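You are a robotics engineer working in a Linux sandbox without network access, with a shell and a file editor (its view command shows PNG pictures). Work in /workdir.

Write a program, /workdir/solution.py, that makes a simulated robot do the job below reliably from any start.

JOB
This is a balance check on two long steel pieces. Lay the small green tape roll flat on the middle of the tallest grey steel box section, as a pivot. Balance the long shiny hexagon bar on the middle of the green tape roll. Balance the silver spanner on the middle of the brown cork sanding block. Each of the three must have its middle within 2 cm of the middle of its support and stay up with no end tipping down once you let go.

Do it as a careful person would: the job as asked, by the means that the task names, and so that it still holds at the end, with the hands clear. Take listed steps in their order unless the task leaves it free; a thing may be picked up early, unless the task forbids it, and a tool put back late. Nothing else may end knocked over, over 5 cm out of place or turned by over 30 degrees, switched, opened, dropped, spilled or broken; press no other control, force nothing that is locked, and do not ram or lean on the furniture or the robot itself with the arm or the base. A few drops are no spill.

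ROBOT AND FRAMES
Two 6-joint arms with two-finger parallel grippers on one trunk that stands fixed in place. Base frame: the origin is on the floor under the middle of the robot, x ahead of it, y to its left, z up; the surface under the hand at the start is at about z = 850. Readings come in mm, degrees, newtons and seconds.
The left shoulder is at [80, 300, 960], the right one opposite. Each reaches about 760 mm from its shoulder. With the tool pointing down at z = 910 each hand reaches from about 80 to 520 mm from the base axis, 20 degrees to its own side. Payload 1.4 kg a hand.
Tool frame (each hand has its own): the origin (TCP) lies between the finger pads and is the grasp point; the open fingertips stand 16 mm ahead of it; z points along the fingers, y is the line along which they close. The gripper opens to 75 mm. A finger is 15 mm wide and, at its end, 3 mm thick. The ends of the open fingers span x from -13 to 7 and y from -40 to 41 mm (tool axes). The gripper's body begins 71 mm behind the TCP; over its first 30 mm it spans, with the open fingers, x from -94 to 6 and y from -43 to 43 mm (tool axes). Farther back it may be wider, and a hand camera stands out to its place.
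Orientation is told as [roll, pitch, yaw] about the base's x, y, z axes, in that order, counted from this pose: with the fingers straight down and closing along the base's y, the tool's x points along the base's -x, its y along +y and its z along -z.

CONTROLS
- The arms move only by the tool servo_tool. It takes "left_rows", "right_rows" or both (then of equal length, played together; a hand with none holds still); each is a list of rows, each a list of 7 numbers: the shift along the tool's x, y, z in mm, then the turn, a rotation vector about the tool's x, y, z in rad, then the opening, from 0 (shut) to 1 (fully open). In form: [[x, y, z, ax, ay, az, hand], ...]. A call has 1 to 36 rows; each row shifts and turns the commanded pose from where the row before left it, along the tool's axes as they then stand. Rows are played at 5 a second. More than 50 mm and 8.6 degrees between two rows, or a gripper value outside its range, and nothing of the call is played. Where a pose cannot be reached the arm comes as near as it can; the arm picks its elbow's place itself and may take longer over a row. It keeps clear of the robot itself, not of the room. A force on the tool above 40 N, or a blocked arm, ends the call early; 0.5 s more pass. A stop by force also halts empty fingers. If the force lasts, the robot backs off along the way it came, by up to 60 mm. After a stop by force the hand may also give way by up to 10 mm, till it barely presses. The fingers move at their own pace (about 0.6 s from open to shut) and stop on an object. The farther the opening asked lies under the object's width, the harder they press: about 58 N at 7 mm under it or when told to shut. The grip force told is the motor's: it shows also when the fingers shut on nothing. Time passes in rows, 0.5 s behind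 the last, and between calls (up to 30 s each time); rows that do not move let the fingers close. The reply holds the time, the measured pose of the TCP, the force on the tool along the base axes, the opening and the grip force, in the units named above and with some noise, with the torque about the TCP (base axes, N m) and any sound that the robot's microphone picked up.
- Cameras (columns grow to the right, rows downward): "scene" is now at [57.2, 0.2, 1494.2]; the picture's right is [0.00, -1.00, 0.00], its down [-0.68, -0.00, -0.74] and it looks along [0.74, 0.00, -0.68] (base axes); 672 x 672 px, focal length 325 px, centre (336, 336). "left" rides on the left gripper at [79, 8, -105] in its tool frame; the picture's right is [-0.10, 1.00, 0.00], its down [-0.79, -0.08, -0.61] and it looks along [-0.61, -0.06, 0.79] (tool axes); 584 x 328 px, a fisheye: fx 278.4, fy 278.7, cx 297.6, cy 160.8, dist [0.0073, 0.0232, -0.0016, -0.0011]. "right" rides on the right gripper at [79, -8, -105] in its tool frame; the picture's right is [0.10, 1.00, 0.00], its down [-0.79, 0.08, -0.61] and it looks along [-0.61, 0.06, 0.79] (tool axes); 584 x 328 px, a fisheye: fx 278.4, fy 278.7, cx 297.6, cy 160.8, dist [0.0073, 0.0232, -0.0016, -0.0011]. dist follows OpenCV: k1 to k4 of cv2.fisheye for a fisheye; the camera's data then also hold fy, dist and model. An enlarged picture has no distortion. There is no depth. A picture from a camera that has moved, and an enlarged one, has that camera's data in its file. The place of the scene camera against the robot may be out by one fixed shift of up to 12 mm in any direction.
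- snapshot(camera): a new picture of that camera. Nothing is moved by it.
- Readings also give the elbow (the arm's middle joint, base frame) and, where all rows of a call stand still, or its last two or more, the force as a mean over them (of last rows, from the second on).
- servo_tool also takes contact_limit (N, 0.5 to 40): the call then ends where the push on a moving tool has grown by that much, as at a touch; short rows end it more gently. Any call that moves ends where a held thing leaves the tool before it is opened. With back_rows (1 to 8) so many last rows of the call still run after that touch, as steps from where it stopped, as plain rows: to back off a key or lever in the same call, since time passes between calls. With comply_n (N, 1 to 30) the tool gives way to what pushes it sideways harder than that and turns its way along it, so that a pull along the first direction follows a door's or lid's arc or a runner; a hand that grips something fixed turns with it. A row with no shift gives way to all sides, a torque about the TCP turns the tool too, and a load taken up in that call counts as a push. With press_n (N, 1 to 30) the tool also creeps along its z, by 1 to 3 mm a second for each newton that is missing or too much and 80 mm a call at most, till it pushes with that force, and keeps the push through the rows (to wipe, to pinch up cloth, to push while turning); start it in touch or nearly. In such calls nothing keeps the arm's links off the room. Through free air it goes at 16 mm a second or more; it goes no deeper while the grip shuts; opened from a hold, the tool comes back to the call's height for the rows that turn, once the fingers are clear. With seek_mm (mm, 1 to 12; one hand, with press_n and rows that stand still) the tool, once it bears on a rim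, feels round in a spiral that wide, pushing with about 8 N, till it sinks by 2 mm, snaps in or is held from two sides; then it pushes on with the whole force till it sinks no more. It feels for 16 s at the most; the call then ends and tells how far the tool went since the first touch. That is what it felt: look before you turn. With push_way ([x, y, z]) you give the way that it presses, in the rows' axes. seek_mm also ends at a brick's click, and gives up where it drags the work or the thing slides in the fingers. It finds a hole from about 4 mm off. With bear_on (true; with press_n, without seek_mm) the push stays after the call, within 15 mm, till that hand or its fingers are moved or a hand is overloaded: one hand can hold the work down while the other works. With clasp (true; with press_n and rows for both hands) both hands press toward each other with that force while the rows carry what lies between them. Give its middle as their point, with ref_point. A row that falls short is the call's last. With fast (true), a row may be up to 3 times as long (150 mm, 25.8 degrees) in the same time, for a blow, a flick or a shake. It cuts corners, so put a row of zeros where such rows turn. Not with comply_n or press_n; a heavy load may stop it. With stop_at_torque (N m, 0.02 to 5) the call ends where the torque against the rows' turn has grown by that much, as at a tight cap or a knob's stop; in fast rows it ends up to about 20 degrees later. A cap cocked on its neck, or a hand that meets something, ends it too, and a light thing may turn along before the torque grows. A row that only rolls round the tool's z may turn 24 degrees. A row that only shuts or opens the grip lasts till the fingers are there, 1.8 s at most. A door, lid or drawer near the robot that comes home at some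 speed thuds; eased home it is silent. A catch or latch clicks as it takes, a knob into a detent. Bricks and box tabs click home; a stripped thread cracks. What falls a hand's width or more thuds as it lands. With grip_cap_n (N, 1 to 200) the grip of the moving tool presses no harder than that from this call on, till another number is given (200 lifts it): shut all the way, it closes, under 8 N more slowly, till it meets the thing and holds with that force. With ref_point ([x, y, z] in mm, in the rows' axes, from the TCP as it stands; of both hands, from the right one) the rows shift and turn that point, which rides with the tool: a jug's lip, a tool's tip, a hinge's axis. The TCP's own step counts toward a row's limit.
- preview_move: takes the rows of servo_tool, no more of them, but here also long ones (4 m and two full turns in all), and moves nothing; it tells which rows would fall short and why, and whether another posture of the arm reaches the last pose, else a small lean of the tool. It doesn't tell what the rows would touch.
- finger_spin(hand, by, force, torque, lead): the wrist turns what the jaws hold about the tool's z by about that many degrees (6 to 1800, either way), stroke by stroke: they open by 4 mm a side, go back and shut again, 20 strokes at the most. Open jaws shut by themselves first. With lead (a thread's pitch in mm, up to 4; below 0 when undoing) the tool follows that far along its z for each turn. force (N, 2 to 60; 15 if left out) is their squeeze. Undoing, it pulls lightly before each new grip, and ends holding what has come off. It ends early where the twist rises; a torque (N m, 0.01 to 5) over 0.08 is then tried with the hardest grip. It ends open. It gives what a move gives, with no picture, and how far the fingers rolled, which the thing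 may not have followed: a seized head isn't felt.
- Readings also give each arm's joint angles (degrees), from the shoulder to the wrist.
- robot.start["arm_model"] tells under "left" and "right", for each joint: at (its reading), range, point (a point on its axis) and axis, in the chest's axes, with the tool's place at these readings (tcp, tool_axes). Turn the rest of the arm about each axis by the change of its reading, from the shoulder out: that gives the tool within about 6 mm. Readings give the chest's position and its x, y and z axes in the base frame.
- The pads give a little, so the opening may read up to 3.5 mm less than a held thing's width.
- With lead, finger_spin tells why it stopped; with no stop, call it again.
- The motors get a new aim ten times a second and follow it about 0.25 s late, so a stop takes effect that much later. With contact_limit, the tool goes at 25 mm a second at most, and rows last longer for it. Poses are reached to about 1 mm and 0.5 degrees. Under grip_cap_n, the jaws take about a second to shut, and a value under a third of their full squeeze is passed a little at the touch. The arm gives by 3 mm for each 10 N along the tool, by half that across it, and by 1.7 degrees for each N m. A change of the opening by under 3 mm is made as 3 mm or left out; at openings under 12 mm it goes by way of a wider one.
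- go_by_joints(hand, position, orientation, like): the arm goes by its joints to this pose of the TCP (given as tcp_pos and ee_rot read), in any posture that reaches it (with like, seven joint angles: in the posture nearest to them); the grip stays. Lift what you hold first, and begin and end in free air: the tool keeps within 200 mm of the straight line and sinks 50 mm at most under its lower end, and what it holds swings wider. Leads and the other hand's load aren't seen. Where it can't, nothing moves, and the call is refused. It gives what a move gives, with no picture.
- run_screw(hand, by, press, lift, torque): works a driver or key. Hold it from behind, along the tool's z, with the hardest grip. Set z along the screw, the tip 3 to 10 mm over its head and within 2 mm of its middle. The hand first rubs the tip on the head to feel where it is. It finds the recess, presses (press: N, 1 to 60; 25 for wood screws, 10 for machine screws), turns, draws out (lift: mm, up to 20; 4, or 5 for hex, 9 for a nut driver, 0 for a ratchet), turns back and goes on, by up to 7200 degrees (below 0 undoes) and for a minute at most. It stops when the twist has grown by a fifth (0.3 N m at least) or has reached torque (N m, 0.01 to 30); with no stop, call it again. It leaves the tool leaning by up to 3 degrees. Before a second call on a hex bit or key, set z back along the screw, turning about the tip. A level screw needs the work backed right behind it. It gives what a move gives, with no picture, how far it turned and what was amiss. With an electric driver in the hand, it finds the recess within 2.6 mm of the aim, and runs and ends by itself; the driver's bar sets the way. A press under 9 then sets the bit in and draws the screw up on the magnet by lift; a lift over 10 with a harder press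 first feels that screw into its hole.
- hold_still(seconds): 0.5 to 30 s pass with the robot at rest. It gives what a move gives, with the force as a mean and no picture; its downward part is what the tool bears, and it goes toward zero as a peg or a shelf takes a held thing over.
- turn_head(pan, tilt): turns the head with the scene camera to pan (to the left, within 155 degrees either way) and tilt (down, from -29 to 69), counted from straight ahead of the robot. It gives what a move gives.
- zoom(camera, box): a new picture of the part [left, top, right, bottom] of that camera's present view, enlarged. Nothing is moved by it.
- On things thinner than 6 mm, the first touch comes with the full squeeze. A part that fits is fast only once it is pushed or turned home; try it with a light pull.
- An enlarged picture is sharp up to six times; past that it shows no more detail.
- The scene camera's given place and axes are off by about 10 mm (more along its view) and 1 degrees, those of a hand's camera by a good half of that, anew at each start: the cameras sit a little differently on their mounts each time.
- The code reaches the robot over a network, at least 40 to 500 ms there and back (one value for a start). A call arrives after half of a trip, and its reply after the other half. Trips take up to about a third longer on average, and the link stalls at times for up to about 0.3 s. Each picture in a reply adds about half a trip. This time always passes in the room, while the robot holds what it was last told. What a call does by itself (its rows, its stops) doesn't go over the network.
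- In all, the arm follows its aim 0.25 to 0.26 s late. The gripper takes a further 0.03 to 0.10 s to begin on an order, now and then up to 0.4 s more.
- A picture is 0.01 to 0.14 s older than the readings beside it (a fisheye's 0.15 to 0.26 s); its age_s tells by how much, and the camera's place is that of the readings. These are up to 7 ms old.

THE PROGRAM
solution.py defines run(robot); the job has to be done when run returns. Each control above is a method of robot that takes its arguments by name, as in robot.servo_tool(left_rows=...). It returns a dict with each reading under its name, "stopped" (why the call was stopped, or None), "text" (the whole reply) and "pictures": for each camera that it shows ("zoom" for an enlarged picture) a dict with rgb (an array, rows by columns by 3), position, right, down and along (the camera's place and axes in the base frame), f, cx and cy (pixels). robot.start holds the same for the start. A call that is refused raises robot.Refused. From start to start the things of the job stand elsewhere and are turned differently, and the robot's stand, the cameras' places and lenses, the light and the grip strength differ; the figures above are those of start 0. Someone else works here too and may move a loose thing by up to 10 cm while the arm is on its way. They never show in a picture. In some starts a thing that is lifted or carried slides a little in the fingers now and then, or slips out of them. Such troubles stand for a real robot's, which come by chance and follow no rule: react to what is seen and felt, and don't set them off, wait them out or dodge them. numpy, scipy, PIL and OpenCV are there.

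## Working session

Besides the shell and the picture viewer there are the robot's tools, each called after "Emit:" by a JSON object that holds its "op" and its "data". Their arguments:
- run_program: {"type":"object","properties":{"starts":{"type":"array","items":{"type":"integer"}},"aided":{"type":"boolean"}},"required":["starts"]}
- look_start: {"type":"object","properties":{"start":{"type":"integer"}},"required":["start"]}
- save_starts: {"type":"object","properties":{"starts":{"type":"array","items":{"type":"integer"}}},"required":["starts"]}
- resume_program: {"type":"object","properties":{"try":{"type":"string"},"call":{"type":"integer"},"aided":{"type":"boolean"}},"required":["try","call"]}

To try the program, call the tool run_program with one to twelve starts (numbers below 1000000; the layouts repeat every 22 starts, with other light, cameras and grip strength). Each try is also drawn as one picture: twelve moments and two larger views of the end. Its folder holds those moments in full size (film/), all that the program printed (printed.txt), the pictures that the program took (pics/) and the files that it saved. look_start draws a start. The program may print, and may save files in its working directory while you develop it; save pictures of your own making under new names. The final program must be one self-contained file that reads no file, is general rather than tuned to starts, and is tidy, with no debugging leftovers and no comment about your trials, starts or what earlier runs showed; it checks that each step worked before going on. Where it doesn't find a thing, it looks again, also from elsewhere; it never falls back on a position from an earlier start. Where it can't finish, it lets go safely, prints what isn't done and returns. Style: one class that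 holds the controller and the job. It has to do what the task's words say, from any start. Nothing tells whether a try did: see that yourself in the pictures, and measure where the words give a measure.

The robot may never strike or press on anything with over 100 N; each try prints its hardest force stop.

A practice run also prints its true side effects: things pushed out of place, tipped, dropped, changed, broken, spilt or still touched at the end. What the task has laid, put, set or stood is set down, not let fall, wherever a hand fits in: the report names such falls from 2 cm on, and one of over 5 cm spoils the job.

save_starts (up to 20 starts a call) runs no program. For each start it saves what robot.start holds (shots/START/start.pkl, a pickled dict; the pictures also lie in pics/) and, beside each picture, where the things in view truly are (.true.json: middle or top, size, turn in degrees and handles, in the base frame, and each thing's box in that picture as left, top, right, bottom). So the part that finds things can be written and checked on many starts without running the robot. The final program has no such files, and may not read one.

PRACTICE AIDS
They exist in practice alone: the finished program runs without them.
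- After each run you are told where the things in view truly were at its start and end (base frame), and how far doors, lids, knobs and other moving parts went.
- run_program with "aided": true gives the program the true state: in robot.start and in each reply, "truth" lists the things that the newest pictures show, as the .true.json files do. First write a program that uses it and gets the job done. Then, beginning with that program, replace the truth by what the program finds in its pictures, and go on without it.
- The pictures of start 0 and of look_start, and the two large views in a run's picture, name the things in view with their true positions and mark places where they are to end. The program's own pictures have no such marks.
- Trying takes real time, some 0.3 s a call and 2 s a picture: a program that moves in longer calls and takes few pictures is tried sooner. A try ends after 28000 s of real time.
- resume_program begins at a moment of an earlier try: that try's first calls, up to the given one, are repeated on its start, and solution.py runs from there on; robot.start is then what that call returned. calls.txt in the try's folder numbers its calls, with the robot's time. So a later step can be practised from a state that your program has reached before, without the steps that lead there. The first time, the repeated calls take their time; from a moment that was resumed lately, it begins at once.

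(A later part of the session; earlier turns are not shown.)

Emit:
{"op": "run_program", "data": {"starts": [124,125], "aided": true}}

```text
start 124: the program ran to its end; ended at 270 s after 211 calls; force stops 0; side effects: none; picture: runs/012_start124/film.png
truly, at the start (base frame, mm): insulating tape middle [343.0, -289.0, 859.0], turned 0.0 degrees; tall box section middle [509.0, -457.0, 890.0], turned -116.0 degrees; spanner middle [481.0, -69.0, 854.0], turned 0.0 degrees; sanding block middle [576.0, 134.0, 865.0], turned 137.0 degrees; hexagon bar middle [563.0, -211.0, 858.0], turned 0.0 degrees; square tube middle [600.0, -360.0, 870.0], turned -90.0 degrees; black tube clamp pad middle [646.0, 200.0, 951.0], slid to 0.0 (shut -10.0, open 48.0); yellow arm clamp pad middle [649.0, -200.0, 912.0], slid to 0.0 (shut -20.0, open 48.0); black tube clamp head middle [644.0, 200.0, 995.0], turned to 0.0 degrees (shut -170.0, open 170.0); yellow arm clamp screw middle [643.0, -200.0, 1097.0], turned to 0.0 degrees (shut -1800.0, open 4320.0); black tube clamp screw middle [639.0, 200.0, 1127.0], turned to 0.0 degrees (shut -900.0, open 4320.0); yellow arm clamp arm middle [724.0, -200.0, 969.0], slid to -0.0 (shut -88.0, open 64.0); locking bolt head middle [700.0, -500.0, 882.0], turned to 0.0 degrees (shut 0.0, open 360.0); scale stop middle [700.0, 500.0, 862.0], turned -90.0 degrees; angle stop middle [713.0, -500.0, 937.0], turned 0.0 degrees; black tube clamp arm middle [773.0, 200.0, 1000.0], slid to 0.0 (shut -106.0, open 64.0)
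truly, at the end (base frame, mm): insulating tape middle [511.0, -459.0, 939.0], turned -25.0 degrees; tall box section middle [509.0, -457.0, 890.0], turned -116.0 degrees; spanner middle [581.0, 133.0, 882.0], turned 10.0 degrees; sanding block middle [576.0, 134.0, 865.0], turned 137.0 degrees; hexagon bar middle [515.0, -458.0, 956.0], turned -21.0 degrees
truly, parts that move: black tube clamp pad slides from -10 (shut) to 48 (open) mm: 0 at the start, 0 to 0 on the way, 0 at the end; yellow arm clamp pad slides from -20 (shut) to 48 (open) mm: 0 at the start, 0 to 0 on the way, 0 at the end; black tube clamp head turns from -170 (shut) to 170 (open) degrees: 0 at the start, 0 to 0 on the way, 0 at the end; yellow arm clamp screw turns from -1800 (shut) to 4320 (open) degrees: 0 at the start, 0 to 0 on the way, 0 at the end; black tube clamp screw turns from -900 (shut) to 4320 (open) degrees: 0 at the start, 0 to 0 on the way, 0 at the end; yellow arm clamp arm slides from -88 (shut) to 64 (open) mm: -0 at the start, -0 to -0 on the way, -0 at the end; locking bolt head turns from 0 (shut) to 360 (open) degrees: 0 at the start, 0 to 0 on the way, 0 at the end; black tube clamp arm slides from -106 (shut) to 64 (open) mm: 0 at the start, 0 to 0 on the way, 0 at the end
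[] [5.3, 4.1, 4.7]

start 125: the program ran to its end; ended at 265 s after 208 calls; force stops 0; side effects: none; picture: runs/012_start125/film.png
truly, at the start (base frame, mm): insulating tape middle [464.0, -1.0, 859.0], turned 72.0 degrees; tall box section middle [579.0, 81.0, 890.0], turned 1.0 degrees; spanner middle [518.0, 286.0, 854.0], turned 0.0 degrees; sanding block middle [462.0, 466.0, 865.0], turned 25.0 degrees; hexagon bar middle [498.0, 175.0, 858.0], turned 0.0 degrees; square tube middle [650.0, -360.0, 870.0], turned -90.0 degrees; yellow arm clamp pad middle [699.0, -200.0, 912.0], slid to 0.0 (shut -20.0, open 48.0); black tube clamp pad middle [696.0, 200.0, 951.0], slid to 0.0 (shut -10.0, open 48.0); black tube clamp head middle [694.0, 200.0, 995.0], turned to 0.0 degrees (shut -170.0, open 170.0); yellow arm clamp screw middle [693.0, -200.0, 1097.0], turned to 0.0 degrees (shut -1800.0, open 4320.0); black tube clamp screw middle [689.0, 200.0, 1127.0], turned to 0.0 degrees (shut -900.0, open 4320.0); yellow arm clamp arm middle [774.0, -200.0, 969.0], slid to -0.0 (shut -88.0, open 64.0); scale stop middle [750.0, 500.0, 862.0], turned -90.0 degrees; locking bolt head middle [750.0, -500.0, 882.0], turned to 0.0 degrees (shut 0.0, open 360.0); angle stop middle [763.0, -500.0, 937.0], turned 0.0 degrees
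truly, at the end (base frame, mm): insulating tape middle [586.0, 78.0, 939.0], turned 51.0 degrees; tall box section middle [579.0, 81.0, 890.0], turned 1.0 degrees; spanner middle [466.0, 468.0, 882.0], turned 21.0 degrees; sanding block middle [462.0, 466.0, 865.0], turned 25.0 degrees; hexagon bar middle [591.0, 69.0, 956.0], turned -25.0 degrees
truly, parts that move: yellow arm clamp pad slides from -20 (shut) to 48 (open) mm: 0 at the start, 0 to 0 on the way, 0 at the end; black tube clamp pad slides from -10 (shut) to 48 (open) mm: 0 at the start, 0 to 0 on the way, 0 at the end; black tube clamp head turns from -170 (shut) to 170 (open) degrees: 0 at the start, 0 to 0 on the way, 0 at the end; yellow arm clamp screw turns from -1800 (shut) to 4320 (open) degrees: 0 at the start, 0 to 0 on the way, 0 at the end; black tube clamp screw turns from -900 (shut) to 4320 (open) degrees: 0 at the start, 0 to 0 on the way, 0 at the end; yellow arm clamp arm slides from -88 (shut) to 64 (open) mm: -0 at the start, -0 to -0 on the way, -0 at the end; locking bolt head turns from 0 (shut) to 360 (open) degrees: 0 at the start, 0 to 0 on the way, 0 at the end; black tube clamp arm slides from -106 (shut) to 64 (open) mm: 0 at the start, 0 to 0 on the way, 0 at the end
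[] [7.8, 10.3, 3.5]
```

```bash
cd /workdir; cat runs/012_start124/out.txt; grep -v "  find" runs/012_start125/out.txt
```

```text
held [353, 416, 350, 234, 216, 126, 231, 294, 268, 168, 181, 246, 277, 159, 330, 138, 2488, 2753]
  find tall True 0.75 err [-0.0, -1.0, 0.0]
  find cork True 0.82 err [1.0, -1.0, 0.0]
  find tape True 0.92 err [2.0, -2.0, 0.0]
  find hexa True 0.64 err [2.0, -2.0, -0.0]
  find span True 0.74 err [1.0, 0.0, 0.0]
tape roll right tilt 21 shift 0 az 5 spot None call 75
   confirm tape True 0.94 shift [0.2 1.2] err [ 2.6 -1.3] call 80
   confirm tape True 0.92 shift [0.7 0.5] err [ 3.4 -0.8] call 83
   lower False [ 1.2 -0.3 -0.2 -0.3  0.1] n 5 Fz [1.8, 1.4, 1.6, 2.7]
   confirm tall True 0.71 shift [ 1.1 -0.7] err [ 0.9 -1.3] call 97
   inhand tape [-0.3  1.3 -0.5] 1 61.2
   lower True [ 0.9 -1.5  1.2 -0.3  0.2] n 5 Fz [1.0, 3.5, 4.1, 6.0]
  find tall True 0.77 err [1.0, -1.0, 0.0]
  find cork True 0.83 err [1.0, -1.0, 0.0]
  find tape True 0.92 err [2.0, -2.0, 1.0]
  find hexa True 0.64 err [2.0, -2.0, -0.0]
  find span True 0.74 err [1.0, 0.0, 0.0]
hexagon bar right tilt 30 shift 0 az 2 spot None call 115
   confirm hexa True 0.78 shift [ 0.8 -0.6] err [ 3.2 -2.2] call 120
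   confirm hexa True 0.85 shift [0.8 0. ] err [ 4.  -2.2] call 123
   lower False [ 1.  -0.7  0.4 -0.   0.3] n 5 Fz [1.9, 0.9, 1.1, 3.7]
   confirm tape True 0.90 shift [0.6 1. ] err [ 2.8 -0.7] call 142
   inhand hexa [-2.6 -1.3  0.4] 1 13.4
   lower True [ 2.1 -1.9 -0.6 -0.   0.6] n 7 Fz [-0.8, 3.4, 3.8, 4.8]
  find tall True 0.76 err [1.0, -0.0, 0.0]
  find cork True 0.83 err [1.0, -1.0, 0.0]
  find tape True 0.90 err [3.0, -1.0, 1.0]
  find hexa True 0.76 err [4.0, -1.0, 1.0]
  find span True 0.74 err [1.0, 0.0, 0.0]
spanner left tilt 33 shift 0 az 1 spot None call 163
   confirm span True 0.75 shift [ 1.3 -1.2] err [ 1.9 -0.9] call 168
   confirm span True 0.78 shift [1.  1.2] err [3.  0.3] call 171
   lower True [-0.4 -1.1  1.5 -0.3  0. ] n 7 Fz [1.6, 2.9, 2.9, 5.3]
   confirm cork True 0.80 shift [0.6 1.6] err [1.7 1. ] call 188
   inhand span [-2.6 -1.8 -0. ] 2 12.5
   lower True [ 4.5 -1.1 -1.1 -0.1  1. ] n 8 Fz [0.8, 2.9, 3.0, 1.3]
  find tall True 0.76 err [1.0, -0.0, 0.0]
  find cork True 0.83 err [1.0, -2.0, 0.0]
  find tape True 0.91 err [3.0, -1.0, 1.0]
  find hexa True 0.76 err [3.0, -1.0, 1.0]
  find span True 0.65 err [1.0, -1.0, 1.0]
The tape roll lies on the tall box section, 5 mm from its middle.
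The hexagon bar lies on the tape roll, 4 mm from its middle.
The spanner lies on the cork block, 5 mm from its middle.
cpu 39.362847785
held [325, 250, 200, 287, 309, 101, 389, 262, 223, 378, 210, 273, 203, 104, 348, 197, 2290, 2412]
tape roll left tilt 36 shift 0 az -5 spot None call 75
   confirm tape True 0.93 shift [0.8 0.7] err [3.1 0.2] call 79
   confirm tape True 0.92 shift [1.1 0.8] err [4.2 1. ] call 82
   lower False [ 0.5 -0.2  0.3 -0.1  0. ] n 5 Fz [1.7, 1.6, 1.6, 3.5]
   confirm tall True 0.74 shift [0.6 2.6] err [4.3 2.7] call 96
   inhand tape [-1.4 -5.6  0.9] 1 59.7
   lower True [ 4.8 -2.3 -0.1 -0.1  1.2] n 6 Fz [2.2, 4.6, 4.0, 5.4]
hexagon bar left tilt 36 shift 12 az 0 spot None call 115
   confirm hexa True 0.79 shift [0.5 1.2] err [2.9 1.4] call 119
   confirm hexa True 0.76 shift [ 0.2 -0. ] err [3.1 1.4] call 122
   lower True [0.2 0.5 0.8 0.  0.3] n 9 Fz [3.7, 4.7, 5.8, 7.7]
   confirm tape True 0.75 shift [1.  0.9] err [4.5 0.1] call 141
   inhand hexa [-1.8 -3.3 -1.4] 1 13.2
   lower True [ 6.5 -3.   1.9 -0.2  1.6] n 6 Fz [3.4, 1.6, 1.6, 2.5]
spanner left tilt 21 shift 0 az 0 spot None call 162
   confirm span True 0.76 shift [0.3 0.6] err [0.2 1.7] call 166
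   confirm span True 0.78 shift [0.3 0.6] err [0.5 2.3] call 169
   lower True [ 0.3 -0.   1.1 -0.2  0.1] n 8 Fz [3.1, 5.1, 7.2, 8.2]
   confirm cork True 0.80 shift [-0.2  1.2] err [0.1 2. ] call 185
   inhand span [-0.4 -2.6 -2.1] 1 12.2
   lower True [ 3.6  1.5 -0.1 -0.2  0.8] n 8 Fz [1.9, 4.4, 3.3, 4.2]
The tape roll lies on the tall box section, 8 mm from its middle.
The hexagon bar lies on the tape roll, 10 mm from its middle.
The spanner lies on the cork block, 3 mm from its middle.
cpu 38.828441024
```

View /workdir/runs/012_start124/film.png

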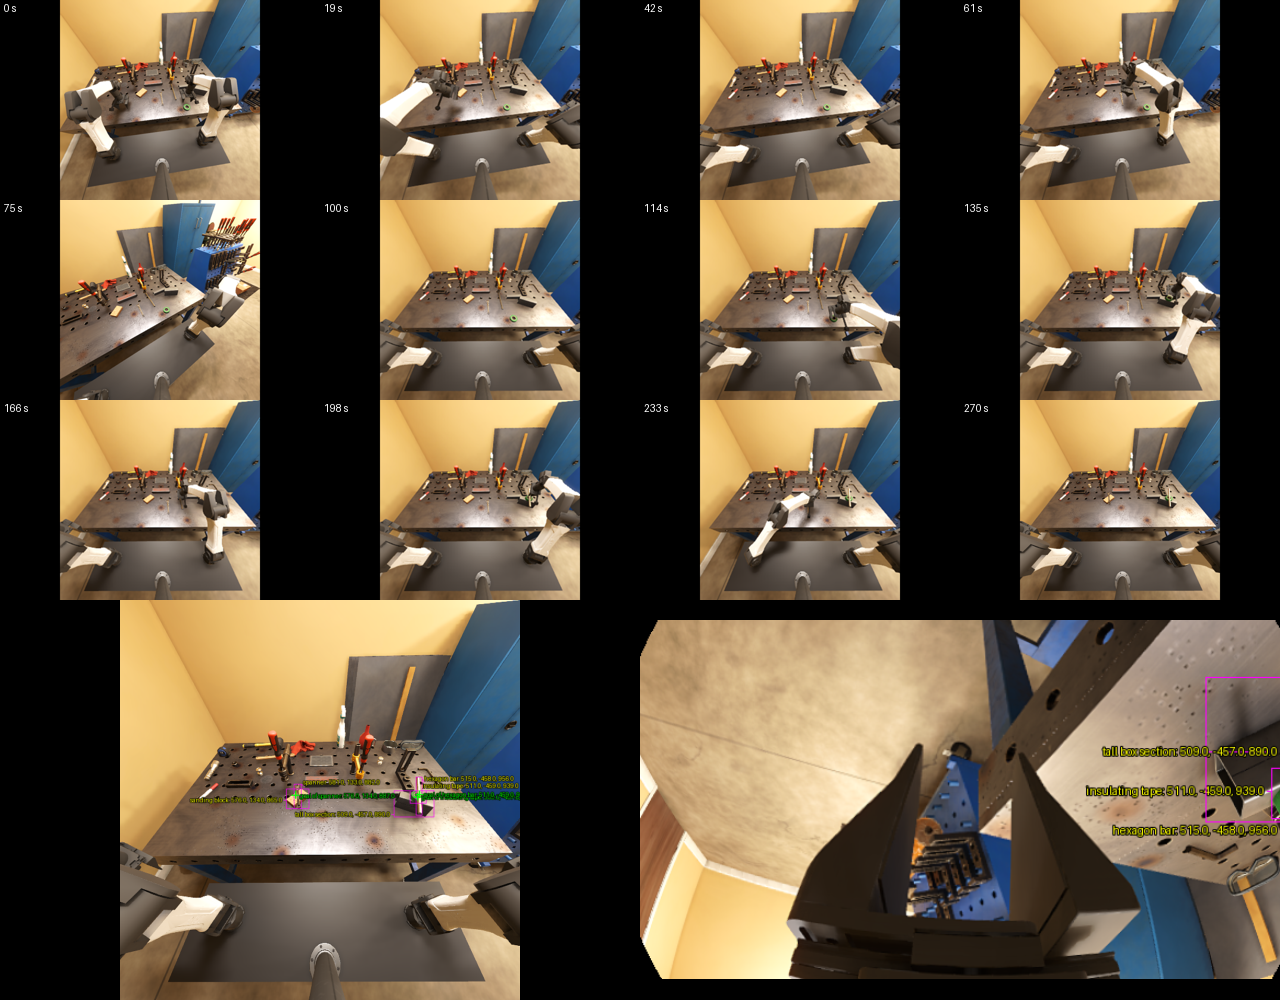

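Emit:
{"op": "run_program", "data": {"starts": [126,127,128,129,130,131,132,133,137,138,143,157], "aided": true}}

```text
start 126: the program ran to its end; ended at 330 s after 241 calls; force stops 0; side effects: none; picture: runs/013_start126/film.png
truly, at the start (base frame, mm): insulating tape middle [452.0, -154.0, 859.0], turned -8.0 degrees; tall box section middle [668.0, -135.0, 890.0], turned 76.0 degrees; spanner middle [398.0, 219.0, 854.0], turned 0.0 degrees; sanding block middle [480.0, 328.0, 865.0], turned -160.0 degrees; hexagon bar middle [512.0, -17.0, 858.0], turned 0.0 degrees; square tube middle [650.0, -360.0, 870.0], turned -90.0 degrees; yellow arm clamp pad middle [699.0, -200.0, 912.0], slid to 0.0 (shut -20.0, open 48.0); black tube clamp pad middle [696.0, 200.0, 951.0], slid to 0.0 (shut -10.0, open 48.0); black tube clamp head middle [694.0, 200.0, 995.0], turned to 0.0 degrees (shut -170.0, open 170.0); yellow arm clamp screw middle [693.0, -200.0, 1097.0], turned to 0.0 degrees (shut -1800.0, open 4320.0); black tube clamp screw middle [689.0, 200.0, 1127.0], turned to 0.0 degrees (shut -900.0, open 4320.0); yellow arm clamp arm middle [774.0, -200.0, 969.0], slid to -0.0 (shut -88.0, open 64.0); scale stop middle [750.0, 500.0, 862.0], turned -90.0 degrees; locking bolt head middle [750.0, -500.0, 882.0], turned to 0.0 degrees (shut 0.0, open 360.0); angle stop middle [763.0, -500.0, 937.0], turned 0.0 degrees
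truly, at the end (base frame, mm): insulating tape middle [669.0, -135.0, 939.0], turned -25.0 degrees; tall box section middle [668.0, -135.0, 890.0], turned 76.0 degrees; spanner middle [485.0, 322.0, 882.0], turned 7.0 degrees; sanding block middle [482.0, 321.0, 865.0], turned -159.0 degrees; hexagon bar middle [666.0, -134.0, 956.0], turned 13.0 degrees
truly, parts that move: yellow arm clamp pad slides from -20 (shut) to 48 (open) mm: 0 at the start, 0 to 0 on the way, 0 at the end; black tube clamp pad slides from -10 (shut) to 48 (open) mm: 0 at the start, 0 to 0 on the way, 0 at the end; black tube clamp head turns from -170 (shut) to 170 (open) degrees: 0 at the start, 0 to 0 on the way, 0 at the end; yellow arm clamp screw turns from -1800 (shut) to 4320 (open) degrees: 0 at the start, 0 to 0 on the way, 0 at the end; black tube clamp screw turns from -900 (shut) to 4320 (open) degrees: 0 at the start, 0 to 0 on the way, 0 at the end; yellow arm clamp arm slides from -88 (shut) to 64 (open) mm: -0 at the start, -0 to -0 on the way, -0 at the end; locking bolt head turns from 0 (shut) to 360 (open) degrees: 0 at the start, 0 to 0 on the way, 0 at the end; black tube clamp arm slides from -106 (shut) to 64 (open) mm: 0 at the start, 0 to 0 on the way, 0 at the end
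['find tape True [-4.0, 1.0, 7.0]', 'find tape True [-5.0, -0.0, 7.0]', 'Setback: the spanner left the fingers.', 'find tape True [-5.0, -0.0, 7.0]', 'find tape True [-5.0, -0.0, 7.0]'] [9.7, 4.4, 3.8]

start 127: the program ran to its end; ended at 270 s after 213 calls; force stops 0; side effects: none; picture: runs/013_start127/film.png
truly, at the start (base frame, mm): insulating tape middle [440.0, -342.0, 859.0], turned -120.0 degrees; tall box section middle [461.0, -187.0, 890.0], turned 154.0 degrees; spanner middle [562.0, 72.0, 854.0], turned 0.0 degrees; sanding block middle [403.0, 206.0, 865.0], turned -155.0 degrees; hexagon bar middle [542.0, -16.0, 858.0], turned 0.0 degrees; black tube clamp pad middle [696.0, 300.0, 951.0], slid to 0.0 (shut -10.0, open 48.0); black tube clamp head middle [694.0, 300.0, 995.0], turned to 0.0 degrees (shut -170.0, open 170.0); black tube clamp screw middle [689.0, 300.0, 1127.0], turned to 0.0 degrees (shut -900.0, open 4320.0); wide box section middle [750.0, 100.0, 870.0], turned -90.0 degrees; black tube clamp arm middle [823.0, 300.0, 1000.0], slid to 0.0 (shut -106.0, open 64.0)
truly, at the end (base frame, mm): insulating tape middle [463.0, -187.0, 939.0], turned -95.0 degrees; tall box section middle [461.0, -187.0, 890.0], turned 154.0 degrees; spanner middle [411.0, 196.0, 882.0], turned -15.0 degrees; sanding block middle [402.0, 198.0, 865.0], turned -153.0 degrees; hexagon bar middle [465.0, -181.0, 956.0], turned 18.0 degrees
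truly, parts that move: black tube clamp pad slides from -10 (shut) to 48 (open) mm: 0 at the start, 0 to 0 on the way, 0 at the end; black tube clamp head turns from -170 (shut) to 170 (open) degrees: 0 at the start, 0 to 0 on the way, 0 at the end; black tube clamp screw turns from -900 (shut) to 4320 (open) degrees: 0 at the start, 0 to 0 on the way, 0 at the end; black tube clamp arm slides from -106 (shut) to 64 (open) mm: 0 at the start, 0 to 0 on the way, 0 at the end; yellow arm clamp pad slides from -20 (shut) to 48 (open) mm: 0 at the start, 0 to 0 on the way, 0 at the end; yellow arm clamp screw turns from -1800 (shut) to 4320 (open) degrees: 0 at the start, 0 to 0 on the way, 0 at the end; yellow arm clamp arm slides from -88 (shut) to 64 (open) mm: -0 at the start, -0 to -0 on the way, -0 at the end; locking bolt head turns from 0 (shut) to 360 (open) degrees: 0 at the start, 0 to 0 on the way, 0 at the end
['find tall True [2.0, 48.0, 0.0]', 'find cork True [0.0, 50.0, 0.0]', 'find tape True [2.0, 46.0, 0.0]', 'find hexa True [2.0, 49.0, -0.0]', 'find span True [0.0, 48.0, 0.0]', 'find tall True [3.0, 48.0, 0.0]', 'find cork True [0.0, 50.0, 0.0]', 'find tape True [2.0, 48.0, 1.0]', 'find hexa True [2.0, 49.0, -0.0]', 'find span True [0.0, 48.0, 0.0]', 'find tall True [3.0, 48.0, 0.0]', 'find cork True [0.0, 50.0, 0.0]', 'find tape True [2.0, 48.0, 1.0]', 'find hexa True [2.0, 47.0, 0.0]', 'find span True [0.0, 48.0, 0.0]', 'find tall True [3.0, 48.0, 0.0]', 'find cork True [-0.0, 49.0, 0.0]', 'find tape True [2.0, 48.0, 1.0]', 'find hexa True [2.0, 47.0, 0.0]', 'find span True [0.0, 50.0, 1.0]'] [1.7, 5.8, 9.8]

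start 128: the program ran to its end; ended at 357 s after 257 calls; force stops 0; side effects: none; picture: runs/013_start128/film.png
truly, at the start (base frame, mm): insulating tape middle [443.0, -66.0, 859.0], turned 72.0 degrees; tall box section middle [590.0, -110.0, 890.0], turned 46.0 degrees; spanner middle [449.0, 246.0, 854.0], turned 0.0 degrees; sanding block middle [418.0, 429.0, 865.0], turned -34.0 degrees; hexagon bar middle [492.0, 107.0, 858.0], turned 0.0 degrees; square tube middle [700.0, -260.0, 870.0], turned -90.0 degrees; black tube clamp pad middle [746.0, 300.0, 951.0], slid to 0.0 (shut -10.0, open 48.0); black tube clamp head middle [744.0, 300.0, 995.0], turned to 0.0 degrees (shut -170.0, open 170.0); yellow arm clamp pad middle [749.0, -100.0, 912.0], slid to 0.0 (shut -20.0, open 48.0); locking bolt head middle [800.0, -400.0, 882.0], turned to 0.0 degrees (shut 0.0, open 360.0); black tube clamp screw middle [739.0, 300.0, 1127.0], turned to 0.0 degrees (shut -900.0, open 4320.0)
truly, at the end (base frame, mm): insulating tape middle [591.0, -106.0, 939.0], turned 63.0 degrees; tall box section middle [590.0, -110.0, 890.0], turned 46.0 degrees; spanner middle [419.0, 430.0, 882.0], turned 20.0 degrees; sanding block middle [419.0, 428.0, 865.0], turned -34.0 degrees; hexagon bar middle [596.0, -103.0, 956.0], turned 20.0 degrees
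truly, parts that move: black tube clamp pad slides from -10 (shut) to 48 (open) mm: 0 at the start, 0 to 0 on the way, 0 at the end; black tube clamp head turns from -170 (shut) to 170 (open) degrees: 0 at the start, 0 to 0 on the way, 0 at the end; yellow arm clamp pad slides from -20 (shut) to 48 (open) mm: 0 at the start, 0 to 0 on the way, 0 at the end; locking bolt head turns from 0 (shut) to 360 (open) degrees: 0 at the start, 0 to 0 on the way, 0 at the end; black tube clamp screw turns from -900 (shut) to 4320 (open) degrees: 0 at the start, 0 to 0 on the way, 0 at the end; yellow arm clamp screw turns from -1800 (shut) to 4320 (open) degrees: 0 at the start, 0 to 0 on the way, 0 at the end; black tube clamp arm slides from -106 (shut) to 64 (open) mm: 0 at the start, 0 to 0 on the way, 0 at the end; yellow arm clamp arm slides from -88 (shut) to 64 (open) mm: -0 at the start, -0 to -0 on the way, -0 at the end
['Setback: the hexagon bar is no longer where it was.'] [3.9, 6.1, 1.4]

start 129: the program ran to its end; ended at 332 s after 216 calls; force stops 0; side effects: none; picture: runs/013_start129/film.png
truly, at the start (base frame, mm): insulating tape middle [466.0, 177.0, 859.0], turned 4.0 degrees; tall box section middle [597.0, 30.0, 890.0], turned -33.0 degrees; spanner middle [555.0, 392.0, 854.0], turned 0.0 degrees; sanding block middle [539.0, 586.0, 865.0], turned 4.0 degrees; hexagon bar middle [606.0, 250.0, 858.0], turned 0.0 degrees; square tube middle [650.0, -310.0, 870.0], turned -90.0 degrees; black tube clamp pad middle [696.0, 250.0, 951.0], slid to 0.0 (shut -10.0, open 48.0); black tube clamp head middle [694.0, 250.0, 995.0], turned to 0.0 degrees (shut -170.0, open 170.0); yellow arm clamp pad middle [699.0, -150.0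, 912.0], slid to 0.0 (shut -20.0, open 48.0); black tube clamp screw middle [689.0, 250.0, 1127.0], turned to 0.0 degrees (shut -900.0, open 4320.0); locking bolt head middle [750.0, -450.0, 882.0], turned to 0.0 degrees (shut 0.0, open 360.0); yellow arm clamp screw middle [693.0, -150.0, 1097.0], turned to 0.0 degrees (shut -1800.0, open 4320.0); yellow arm clamp arm middle [774.0, -150.0, 969.0], slid to -0.0 (shut -88.0, open 64.0); angle stop middle [763.0, -450.0, 937.0], turned 0.0 degrees; wide box section middle [750.0, 50.0, 870.0], turned -90.0 degrees; scale stop middle [750.0, 550.0, 862.0], turned -90.0 degrees
truly, at the end (base frame, mm): insulating tape middle [599.0, 27.0, 939.0], turned 20.0 degrees; tall box section middle [597.0, 30.0, 890.0], turned -33.0 degrees; spanner middle [539.0, 592.0, 882.0], turned 29.0 degrees; sanding block middle [536.0, 592.0, 865.0], turned 4.0 degrees; hexagon bar middle [599.0, 20.0, 956.0], turned -30.0 degrees
truly, parts that move: black tube clamp pad slides from -10 (shut) to 48 (open) mm: 0 at the start, 0 to 0 on the way, 0 at the end; black tube clamp head turns from -170 (shut) to 170 (open) degrees: 0 at the start, 0 to 0 on the way, 0 at the end; yellow arm clamp pad slides from -20 (shut) to 48 (open) mm: 0 at the start, 0 to 0 on the way, 0 at the end; black tube clamp screw turns from -900 (shut) to 4320 (open) degrees: 0 at the start, 0 to 0 on the way, 0 at the end; locking bolt head turns from 0 (shut) to 360 (open) degrees: 0 at the start, 0 to 0 on the way, -0 at the end; yellow arm clamp screw turns from -1800 (shut) to 4320 (open) degrees: 0 at the start, 0 to 0 on the way, 0 at the end; yellow arm clamp arm slides from -88 (shut) to 64 (open) mm: -0 at the start, -0 to -0 on the way, -0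 at the end; black tube clamp arm slides from -106 (shut) to 64 (open) mm: 0 at the start, 0 to 0 on the way, 0 at the end
['Setback: the tape roll is no longer where it was.'] [4.1, 9.8, 3.8]

start 130: the program ran to its end; ended at 281 s after 218 calls; force stops 0; side effects: none; picture: runs/013_start130/film.png
truly, at the start (base frame, mm): insulating tape middle [367.0, -201.0, 859.0], turned 29.0 degrees; tall box section middle [543.0, -162.0, 890.0], turned 169.0 degrees; spanner middle [478.0, 210.0, 854.0], turned 0.0 degrees; sanding block middle [433.0, 373.0, 865.0], turned -7.0 degrees; hexagon bar middle [431.0, -23.0, 858.0], turned 0.0 degrees; square tube middle [650.0, -310.0, 870.0], turned -90.0 degrees; black tube clamp pad middle [696.0, 250.0, 951.0], slid to 0.0 (shut -10.0, open 48.0); black tube clamp head middle [694.0, 250.0, 995.0], turned to 0.0 degrees (shut -170.0, open 170.0); yellow arm clamp pad middle [699.0, -150.0, 912.0], slid to 0.0 (shut -20.0, open 48.0); black tube clamp screw middle [689.0, 250.0, 1127.0], turned to 0.0 degrees (shut -900.0, open 4320.0); yellow arm clamp screw middle [693.0, -150.0, 1097.0], turned to 0.0 degrees (shut -1800.0, open 4320.0); yellow arm clamp arm middle [774.0, -150.0, 969.0], slid to -0.0 (shut -88.0, open 64.0); angle stop middle [763.0, -450.0, 937.0], turned 0.0 degrees; wide box section middle [750.0, 50.0, 870.0], turned -90.0 degrees; scale stop middle [750.0, 550.0, 862.0], turned -90.0 degrees; black tube clamp arm middle [823.0, 250.0, 1000.0], slid to 0.0 (shut -106.0, open 64.0)
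truly, at the end (base frame, mm): insulating tape middle [544.0, -161.0, 939.0], turned 25.0 degrees; tall box section middle [543.0, -162.0, 890.0], turned 169.0 degrees; spanner middle [434.0, 373.0, 882.0], turned 11.0 degrees; sanding block middle [433.0, 373.0, 865.0], turned -7.0 degrees; hexagon bar middle [547.0, -158.0, 956.0], turned 25.0 degrees
truly, parts that move: black tube clamp pad slides from -10 (shut) to 48 (open) mm: 0 at the start, 0 to 0 on the way, 0 at the end; black tube clamp head turns from -170 (shut) to 170 (open) degrees: 0 at the start, 0 to 0 on the way, 0 at the end; yellow arm clamp pad slides from -20 (shut) to 48 (open) mm: 0 at the start, 0 to 0 on the way, 0 at the end; black tube clamp screw turns from -900 (shut) to 4320 (open) degrees: 0 at the start, 0 to 0 on the way, 0 at the end; yellow arm clamp screw turns from -1800 (shut) to 4320 (open) degrees: 0 at the start, 0 to 0 on the way, 0 at the end; yellow arm clamp arm slides from -88 (shut) to 64 (open) mm: -0 at the start, -0 to -0 on the way, -0 at the end; black tube clamp arm slides from -106 (shut) to 64 (open) mm: 0 at the start, 0 to 0 on the way, 0 at the end; locking bolt head turns from 0 (shut) to 360 (open) degrees: 0 at the start, 0 to 0 on the way, 0 at the end
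['Setback: the hexagon bar is no longer where it was.'] [1.0, 5.3, 0.9]

start 131: the program ran to its end; ended at 295 s after 208 calls; force stops 0; side effects: none; picture: runs/013_start131/film.png
truly, at the start (base frame, mm): insulating tape middle [433.0, -177.0, 859.0], turned -75.0 degrees; tall box section middle [579.0, -200.0, 890.0], turned 65.0 degrees; spanner middle [464.0, 192.0, 854.0], turned 0.0 degrees; sanding block middle [529.0, 325.0, 865.0], turned -141.0 degrees; hexagon bar middle [493.0, -6.0, 858.0], turned 0.0 degrees; square tube middle [700.0, -310.0, 870.0], turned -90.0 degrees; black tube clamp pad middle [746.0, 250.0, 951.0], slid to 0.0 (shut -10.0, open 48.0); black tube clamp head middle [744.0, 250.0, 995.0], turned to 0.0 degrees (shut -170.0, open 170.0); yellow arm clamp pad middle [749.0, -150.0, 912.0], slid to 0.0 (shut -20.0, open 48.0); black tube clamp screw middle [739.0, 250.0, 1127.0], turned to 0.0 degrees (shut -900.0, open 4320.0); locking bolt head middle [800.0, -450.0, 882.0], turned to 0.0 degrees (shut 0.0, open 360.0); yellow arm clamp screw middle [743.0, -150.0, 1097.0], turned to 0.0 degrees (shut -1800.0, open 4320.0)
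truly, at the end (base frame, mm): insulating tape middle [580.0, -198.0, 939.0], turned -85.0 degrees; tall box section middle [579.0, -200.0, 890.0], turned 65.0 degrees; spanner middle [532.0, 327.0, 882.0], turned 5.0 degrees; sanding block middle [529.0, 326.0, 865.0], turned -141.0 degrees; hexagon bar middle [583.0, -192.0, 956.0], turned 10.0 degrees
truly, parts that move: black tube clamp pad slides from -10 (shut) to 48 (open) mm: 0 at the start, 0 to 0 on the way, 0 at the end; black tube clamp head turns from -170 (shut) to 170 (open) degrees: 0 at the start, 0 to 0 on the way, 0 at the end; yellow arm clamp pad slides from -20 (shut) to 48 (open) mm: 0 at the start, 0 to 0 on the way, 0 at the end; black tube clamp screw turns from -900 (shut) to 4320 (open) degrees: 0 at the start, 0 to 0 on the way, 0 at the end; locking bolt head turns from 0 (shut) to 360 (open) degrees: 0 at the start, 0 to 0 on the way, 0 at the end; yellow arm clamp screw turns from -1800 (shut) to 4320 (open) degrees: 0 at the start, 0 to 0 on the way, 0 at the end; black tube clamp arm slides from -106 (shut) to 64 (open) mm: 0 at the start, 0 to 0 on the way, 0 at the end; yellow arm clamp arm slides from -88 (shut) to 64 (open) mm: -0 at the start, -0 to -0 on the way, -0 at the end
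[] [5.9, 7.5, 1.1]

start 132: the program ran to its end; ended at 378 s after 244 calls; force stops 0; side effects: none; picture: runs/013_start132/film.png
truly, at the start (base frame, mm): insulating tape middle [452.0, -259.0, 859.0], turned 129.0 degrees; tall box section middle [599.0, -287.0, 890.0], turned -47.0 degrees; spanner middle [609.0, 107.0, 854.0], turned 4.0 degrees; sanding block middle [559.0, 407.0, 865.0], turned -115.0 degrees; hexagon bar middle [572.0, 36.0, 858.0], turned 0.0 degrees; square tube middle [700.0, -460.0, 870.0], turned -90.0 degrees; yellow arm clamp pad middle [749.0, -300.0, 912.0], slid to 0.0 (shut -20.0, open 48.0); yellow arm clamp screw middle [743.0, -300.0, 1097.0], turned to 0.0 degrees (shut -1800.0, open 4320.0); black tube clamp pad middle [746.0, 100.0, 951.0], slid to 0.0 (shut -10.0, open 48.0); black tube clamp head middle [744.0, 100.0, 995.0], turned to 0.0 degrees (shut -170.0, open 170.0); scale stop middle [800.0, 400.0, 862.0], turned -90.0 degrees; marker pen middle [740.0, 560.0, 859.0], turned -20.0 degrees; yellow arm clamp arm middle [824.0, -300.0, 969.0], slid to -0.0 (shut -88.0, open 64.0)
truly, at the end (base frame, mm): insulating tape middle [603.0, -288.0, 939.0], turned 125.0 degrees; tall box section middle [599.0, -287.0, 890.0], turned -47.0 degrees; spanner middle [565.0, 410.0, 882.0], turned 10.0 degrees; sanding block middle [559.0, 409.0, 865.0], turned -115.0 degrees; hexagon bar middle [610.0, -286.0, 956.0], turned -24.0 degrees
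truly, parts that move: yellow arm clamp pad slides from -20 (shut) to 48 (open) mm: 0 at the start, 0 to 0 on the way, 0 at the end; yellow arm clamp screw turns from -1800 (shut) to 4320 (open) degrees: 0 at the start, 0 to 0 on the way, 0 at the end; black tube clamp pad slides from -10 (shut) to 48 (open) mm: 0 at the start, 0 to 0 on the way, 0 at the end; black tube clamp head turns from -170 (shut) to 170 (open) degrees: 0 at the start, 0 to 0 on the way, 0 at the end; yellow arm clamp arm slides from -88 (shut) to 64 (open) mm: -0 at the start, -0 to -0 on the way, -0 at the end; black tube clamp screw turns from -900 (shut) to 4320 (open) degrees: 0 at the start, 0 to 0 on the way, 0 at the end; black tube clamp arm slides from -106 (shut) to 64 (open) mm: 0 at the start, 0 to 0 on the way, 0 at the end; locking bolt head turns from 0 (shut) to 360 (open) degrees: 0 at the start, 0 to 0 on the way, 0 at the end
['find hexa True [130.0, -60.0, -98.0]', 'Setback: no way was found to move the hexagon bar.', 'find hexa True [130.0, -60.0, -98.0]', 'Setback: no way was found to move the hexagon bar.', 'find tape True [91.0, -38.0, -80.0]', 'find hexa True [130.0, -60.0, -98.0]', 'Setback: no way was found to move the tape roll.', 'find tape True [91.0, -38.0, -80.0]', 'find hexa True [130.0, -60.0, -98.0]', 'Setback: no way was found to move the tape roll.', 'find tape True [91.0, -38.0, -80.0]', 'find hexa True [130.0, -60.0, -98.0]', 'Setback: no way was found to move the tape roll.', 'find tape True [91.0, -38.0, -80.0]', 'find hexa True [130.0, -60.0, -98.0]', 'Setback: no way was found to move the tape roll.', 'find tape True [91.0, -38.0, -80.0]', 'find hexa True [130.0, -60.0, -98.0]', 'Setback: no way was found to move the tape roll.', 'find tape True [91.0,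 -38.0, -80.0]', 'find hexa True [130.0, -60.0, -98.0]', 'Setback: no way was found to move the tape roll.', 'find tape True [91.0, -38.0, -80.0]', 'find hexa True [130.0, -60.0, -98.0]', 'find tape True [91.0, -38.0, -80.0]', 'find hexa True [130.0, -60.0, -98.0]', 'Not done: the tape roll was not seen to lie on the middle of the tall ', 'Not done: the hexagon bar was not seen to lie on the middle of the tap'] [129.6, 53.7, 6.7]

start 133: the program ran to its end; ended at 271 s after 204 calls; force stops 0; side effects: none; picture: runs/013_start133/film.png
truly, at the start (base frame, mm): insulating tape middle [395.0, -173.0, 859.0], turned -174.0 degrees; tall box section middle [521.0, -269.0, 890.0], turned -11.0 degrees; spanner middle [542.0, 83.0, 854.0], turned 0.0 degrees; sanding block middle [510.0, 207.0, 865.0], turned 63.0 degrees; hexagon bar middle [587.0, -89.0, 858.0], turned 0.0 degrees; black tube clamp pad middle [746.0, 250.0, 951.0], slid to 0.0 (shut -10.0, open 48.0); black tube clamp head middle [744.0, 250.0, 995.0], turned to 0.0 degrees (shut -170.0, open 170.0); square tube middle [700.0, -310.0, 870.0], turned -90.0 degrees; black tube clamp screw middle [739.0, 250.0, 1127.0], turned to 0.0 degrees (shut -900.0, open 4320.0)
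truly, at the end (base frame, mm): insulating tape middle [524.0, -269.0, 939.0], turned -169.0 degrees; tall box section middle [521.0, -269.0, 890.0], turned -11.0 degrees; spanner middle [512.0, 204.0, 882.0], turned -9.0 degrees; sanding block middle [511.0, 205.0, 865.0], turned 63.0 degrees; hexagon bar middle [520.0, -266.0, 956.0], turned 6.0 degrees
truly, parts that move: black tube clamp pad slides from -10 (shut) to 48 (open) mm: 0 at the start, 0 to 0 on the way, 0 at the end; black tube clamp head turns from -170 (shut) to 170 (open) degrees: 0 at the start, 0 to 0 on the way, 0 at the end; black tube clamp screw turns from -900 (shut) to 4320 (open) degrees: 0 at the start, 0 to 0 on the way, 0 at the end; black tube clamp arm slides from -106 (shut) to 64 (open) mm: 0 at the start, 0 to 0 on the way, 0 at the end; yellow arm clamp pad slides from -20 (shut) to 48 (open) mm: 0 at the start, 0 to 0 on the way, 0 at the end; yellow arm clamp screw turns from -1800 (shut) to 4320 (open) degrees: 0 at the start, 0 to 0 on the way, 0 at the end; yellow arm clamp arm slides from -88 (shut) to 64 (open) mm: -0 at the start, -0 to -0 on the way, -0 at the end; locking bolt head turns from 0 (shut) to 360 (open) degrees: 0 at the start, 0 to 0 on the way, 0 at the end
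[] [2.2, 4.5, 1.1]

start 137: the program ran to its end; ended at 415 s after 262 calls; force stops 0; side effects: none; picture: runs/013_start137/film.png
truly, at the start (base frame, mm): insulating tape middle [370.0, 5.0, 859.0], turned -143.0 degrees; tall box section middle [475.0, -151.0, 890.0], turned 50.0 degrees; spanner middle [415.0, 346.0, 854.0], turned 0.0 degrees; sanding block middle [541.0, 482.0, 865.0], turned 74.0 degrees; hexagon bar middle [356.0, 147.0, 858.0], turned 0.0 degrees; square tube middle [600.0, -310.0, 870.0], turned -90.0 degrees; black tube clamp pad middle [646.0, 250.0, 951.0], slid to 0.0 (shut -10.0, open 48.0); black tube clamp head middle [644.0, 250.0, 995.0], turned to 0.0 degrees (shut -170.0, open 170.0); yellow arm clamp pad middle [649.0, -150.0, 912.0], slid to 0.0 (shut -20.0, open 48.0); locking bolt head middle [700.0, -450.0, 882.0], turned to 0.0 degrees (shut 0.0, open 360.0); black tube clamp screw middle [639.0, 250.0, 1127.0], turned to 0.0 degrees (shut -900.0, open 4320.0); yellow arm clamp screw middle [643.0, -150.0, 1097.0], turned to 0.0 degrees (shut -1800.0, open 4320.0); yellow arm clamp arm middle [724.0, -150.0, 969.0], slid to -0.0 (shut -88.0, open 64.0); angle stop middle [713.0, -450.0, 937.0], turned 0.0 degrees; wide box section middle [700.0, 50.0, 870.0], turned -90.0 degrees; scale stop middle [700.0, 550.0, 862.0], turned -90.0 degrees
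truly, at the end (base frame, mm): insulating tape middle [474.0, -148.0, 939.0], turned -166.0 degrees; tall box section middle [475.0, -151.0, 890.0], turned 50.0 degrees; spanner middle [542.0, 505.0, 882.0], turned 26.0 degrees; sanding block middle [535.0, 502.0, 865.0], turned 81.0 degrees; hexagon bar middle [469.0, -144.0, 956.0], turned 20.0 degrees
truly, parts that move: black tube clamp pad slides from -10 (shut) to 48 (open) mm: 0 at the start, 0 to 0 on the way, 0 at the end; black tube clamp head turns from -170 (shut) to 170 (open) degrees: 0 at the start, 0 to 0 on the way, 0 at the end; yellow arm clamp pad slides from -20 (shut) to 48 (open) mm: 0 at the start, 0 to 0 on the way, 0 at the end; locking bolt head turns from 0 (shut) to 360 (open) degrees: 0 at the start, 0 to 0 on the way, -0 at the end; black tube clamp screw turns from -900 (shut) to 4320 (open) degrees: 0 at the start, 0 to 0 on the way, 0 at the end; yellow arm clamp screw turns from -1800 (shut) to 4320 (open) degrees: 0 at the start, 0 to 0 on the way, 0 at the end; yellow arm clamp arm slides from -88 (shut) to 64 (open) mm: -0 at the start, -0 to -0 on the way, -0 at the end; black tube clamp arm slides from -106 (shut) to 64 (open) mm: 0 at the start, 0 to 0 on the way, 0 at the end
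['Setback: the tape roll left the fingers.', 'find tape True [-5.0, 1.0, 10.0]', 'find tape True [-4.0, 1.0, 10.0]', 'Setback: the spanner left the fingers.', 'find tape True [-4.0, 1.0, 10.0]', 'find tape True [-4.0, 1.0, 10.0]'] [11.7, 8.2, 7.1]

start 138: the program ran to its end; ended at 289 s after 209 calls; force stops 0; side effects: none; picture: runs/013_start138/film.png
truly, at the start (base frame, mm): insulating tape middle [456.0, -254.0, 859.0], turned 175.0 degrees; tall box section middle [564.0, -136.0, 890.0], turned 161.0 degrees; spanner middle [495.0, 23.0, 854.0], turned 0.0 degrees; sanding block middle [419.0, 166.0, 865.0], turned 17.0 degrees; hexagon bar middle [469.0, 73.0, 858.0], turned 0.0 degrees; square tube middle [650.0, -310.0, 870.0], turned -90.0 degrees; black tube clamp pad middle [696.0, 250.0, 951.0], slid to 0.0 (shut -10.0, open 48.0); black tube clamp head middle [694.0, 250.0, 995.0], turned to 0.0 degrees (shut -170.0, open 170.0); yellow arm clamp pad middle [699.0, -150.0, 912.0], slid to 0.0 (shut -20.0, open 48.0); black tube clamp screw middle [689.0, 250.0, 1127.0], turned to 0.0 degrees (shut -900.0, open 4320.0); locking bolt head middle [750.0, -450.0, 882.0], turned to 0.0 degrees (shut 0.0, open 360.0); yellow arm clamp screw middle [693.0, -150.0, 1097.0], turned to 0.0 degrees (shut -1800.0, open 4320.0); yellow arm clamp arm middle [774.0, -150.0, 969.0], slid to -0.0 (shut -88.0, open 64.0); angle stop middle [763.0, -450.0, 937.0], turned 0.0 degrees; wide box section middle [750.0, 50.0, 870.0], turned -90.0 degrees; scale stop middle [750.0, 550.0, 862.0], turned -90.0 degrees
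truly, at the end (base frame, mm): insulating tape middle [570.0, -140.0, 939.0], turned -174.0 degrees; tall box section middle [564.0, -136.0, 890.0], turned 161.0 degrees; spanner middle [421.0, 163.0, 882.0], turned -20.0 degrees; sanding block middle [419.0, 164.0, 865.0], turned 17.0 degrees; hexagon bar middle [572.0, -136.0, 956.0], turned 19.0 degrees
truly, parts that move: black tube clamp pad slides from -10 (shut) to 48 (open) mm: 0 at the start, 0 to 0 on the way, 0 at the end; black tube clamp head turns from -170 (shut) to 170 (open) degrees: 0 at the start, 0 to 0 on the way, 0 at the end; yellow arm clamp pad slides from -20 (shut) to 48 (open) mm: 0 at the start, 0 to 0 on the way, 0 at the end; black tube clamp screw turns from -900 (shut) to 4320 (open) degrees: 0 at the start, 0 to 0 on the way, 0 at the end; locking bolt head turns from 0 (shut) to 360 (open) degrees: 0 at the start, 0 to 0 on the way, 0 at the end; yellow arm clamp screw turns from -1800 (shut) to 4320 (open) degrees: 0 at the start, 0 to 0 on the way, 0 at the end; yellow arm clamp arm slides from -88 (shut) to 64 (open) mm: -0 at the start, -0 to -0 on the way, -0 at the end; black tube clamp arm slides from -106 (shut) to 64 (open) mm: 0 at the start, 0 to 0 on the way, 0 at the end
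[] [7.3, 5.6, 2.5]

start 143: the program ran to its end; ended at 372 s after 210 calls; force stops 0; side effects: none; picture: runs/013_start143/film.png
truly, at the start (base frame, mm): insulating tape middle [425.0, -41.0, 859.0], turned -47.0 degrees; tall box section middle [550.0, -137.0, 890.0], turned 124.0 degrees; spanner middle [366.0, 274.0, 854.0], turned 0.0 degrees; sanding block middle [546.0, 446.0, 865.0], turned -82.0 degrees; hexagon bar middle [463.0, 164.0, 858.0], turned 0.0 degrees; square tube middle [600.0, -310.0, 870.0], turned -90.0 degrees; black tube clamp pad middle [646.0, 250.0, 951.0], slid to 0.0 (shut -10.0, open 48.0); black tube clamp head middle [644.0, 250.0, 995.0], turned to 0.0 degrees (shut -170.0, open 170.0); yellow arm clamp pad middle [649.0, -150.0, 912.0], slid to 0.0 (shut -20.0, open 48.0); locking bolt head middle [700.0, -450.0, 882.0], turned to 0.0 degrees (shut 0.0, open 360.0); black tube clamp screw middle [639.0, 250.0, 1127.0], turned to 0.0 degrees (shut -900.0, open 4320.0); yellow arm clamp screw middle [643.0, -150.0, 1097.0], turned to 0.0 degrees (shut -1800.0, open 4320.0); yellow arm clamp arm middle [724.0, -150.0, 969.0], slid to -0.0 (shut -88.0, open 64.0); angle stop middle [713.0, -450.0, 937.0], turned 0.0 degrees; scale stop middle [700.0, 550.0, 862.0], turned -90.0 degrees; wide box section middle [700.0, 50.0, 870.0], turned -90.0 degrees
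truly, at the end (base frame, mm): insulating tape middle [555.0, -137.0, 939.0], turned -56.0 degrees; tall box section middle [550.0, -137.0, 890.0], turned 124.0 degrees; spanner middle [552.0, 449.0, 882.0], turned 21.0 degrees; sanding block middle [547.0, 446.0, 865.0], turned -82.0 degrees; hexagon bar middle [555.0, -146.0, 956.0], turned -46.0 degrees
truly, parts that move: black tube clamp pad slides from -10 (shut) to 48 (open) mm: 0 at the start, 0 to 0 on the way, 0 at the end; black tube clamp head turns from -170 (shut) to 170 (open) degrees: 0 at the start, 0 to 0 on the way, 0 at the end; yellow arm clamp pad slides from -20 (shut) to 48 (open) mm: 0 at the start, 0 to 0 on the way, 0 at the end; locking bolt head turns from 0 (shut) to 360 (open) degrees: 0 at the start, 0 to 0 on the way, -0 at the end; black tube clamp screw turns from -900 (shut) to 4320 (open) degrees: 0 at the start, 0 to 0 on the way, 0 at the end; yellow arm clamp screw turns from -1800 (shut) to 4320 (open) degrees: 0 at the start, 0 to 0 on the way, 0 at the end; yellow arm clamp arm slides from -88 (shut) to 64 (open) mm: -0 at the start, -0 to -0 on the way, -0 at the end; black tube clamp arm slides from -106 (shut) to 64 (open) mm: 0 at the start, 0 to 0 on the way, 0 at the end
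[] [3.9, 9.5, 4.0]

start 157: the program ran to its end; ended at 483 s after 339 calls; force stops 0; side effects: none; picture: runs/013_start157/film.png
truly, at the start (base frame, mm): insulating tape middle [447.0, -294.0, 859.0], turned 134.0 degrees; tall box section middle [598.0, -425.0, 890.0], turned 132.0 degrees; spanner middle [469.0, -71.0, 854.0], turned 0.0 degrees; sanding block middle [426.0, 137.0, 865.0], turned 10.0 degrees; hexagon bar middle [676.0, -156.0, 858.0], turned 0.0 degrees; black tube clamp pad middle [746.0, 250.0, 951.0], slid to 0.0 (shut -10.0, open 48.0); black tube clamp head middle [744.0, 250.0, 995.0], turned to 0.0 degrees (shut -170.0, open 170.0); black tube clamp screw middle [739.0, 250.0, 1127.0], turned to 0.0 degrees (shut -900.0, open 4320.0)
truly, at the end (base frame, mm): insulating tape middle [618.0, -427.0, 939.0], turned 122.0 degrees; tall box section middle [598.0, -425.0, 890.0], turned 132.0 degrees; spanner middle [428.0, 142.0, 882.0], turned 50.0 degrees; sanding block middle [427.0, 137.0, 865.0], turned 10.0 degrees; hexagon bar middle [614.0, -425.0, 956.0], turned -15.0 degrees
truly, parts that move: black tube clamp pad slides from -10 (shut) to 48 (open) mm: 0 at the start, 0 to 0 on the way, 0 at the end; black tube clamp head turns from -170 (shut) to 170 (open) degrees: 0 at the start, 0 to 0 on the way, 0 at the end; black tube clamp screw turns from -900 (shut) to 4320 (open) degrees: 0 at the start, 0 to 0 on the way, 0 at the end; black tube clamp arm slides from -106 (shut) to 64 (open) mm: 0 at the start, 0 to 0 on the way, 0 at the end; yellow arm clamp pad slides from -20 (shut) to 48 (open) mm: 0 at the start, 0 to 0 on the way, 0 at the end; yellow arm clamp screw turns from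 -1800 (shut) to 4320 (open) degrees: 0 at the start, 0 to 0 on the way, 0 at the end; yellow arm clamp arm slides from -88 (shut) to 64 (open) mm: -0 at the start, -0 to -0 on the way, -0 at the end; locking bolt head turns from 0 (shut) to 360 (open) degrees: 0 at the start, 0 to 0 on the way, 0 at the end
['Setback: the tape roll left the fingers.', 'find tape True [-5.0, 6.0, 11.0]', 'find tape True [-6.0, 4.0, 8.0]', 'Setback: the hexagon bar left the fingers.', 'find tape True [-6.0, 4.0, 8.0]', 'find tape True [-5.0, 4.0, 8.0]', 'Setback: the spanner left the fingers.', 'find tape True [-6.0, 3.0, 8.0]', 'find tape True [-6.0, 3.0, 8.0]'] [15.6, 5.1, 3.1]
```

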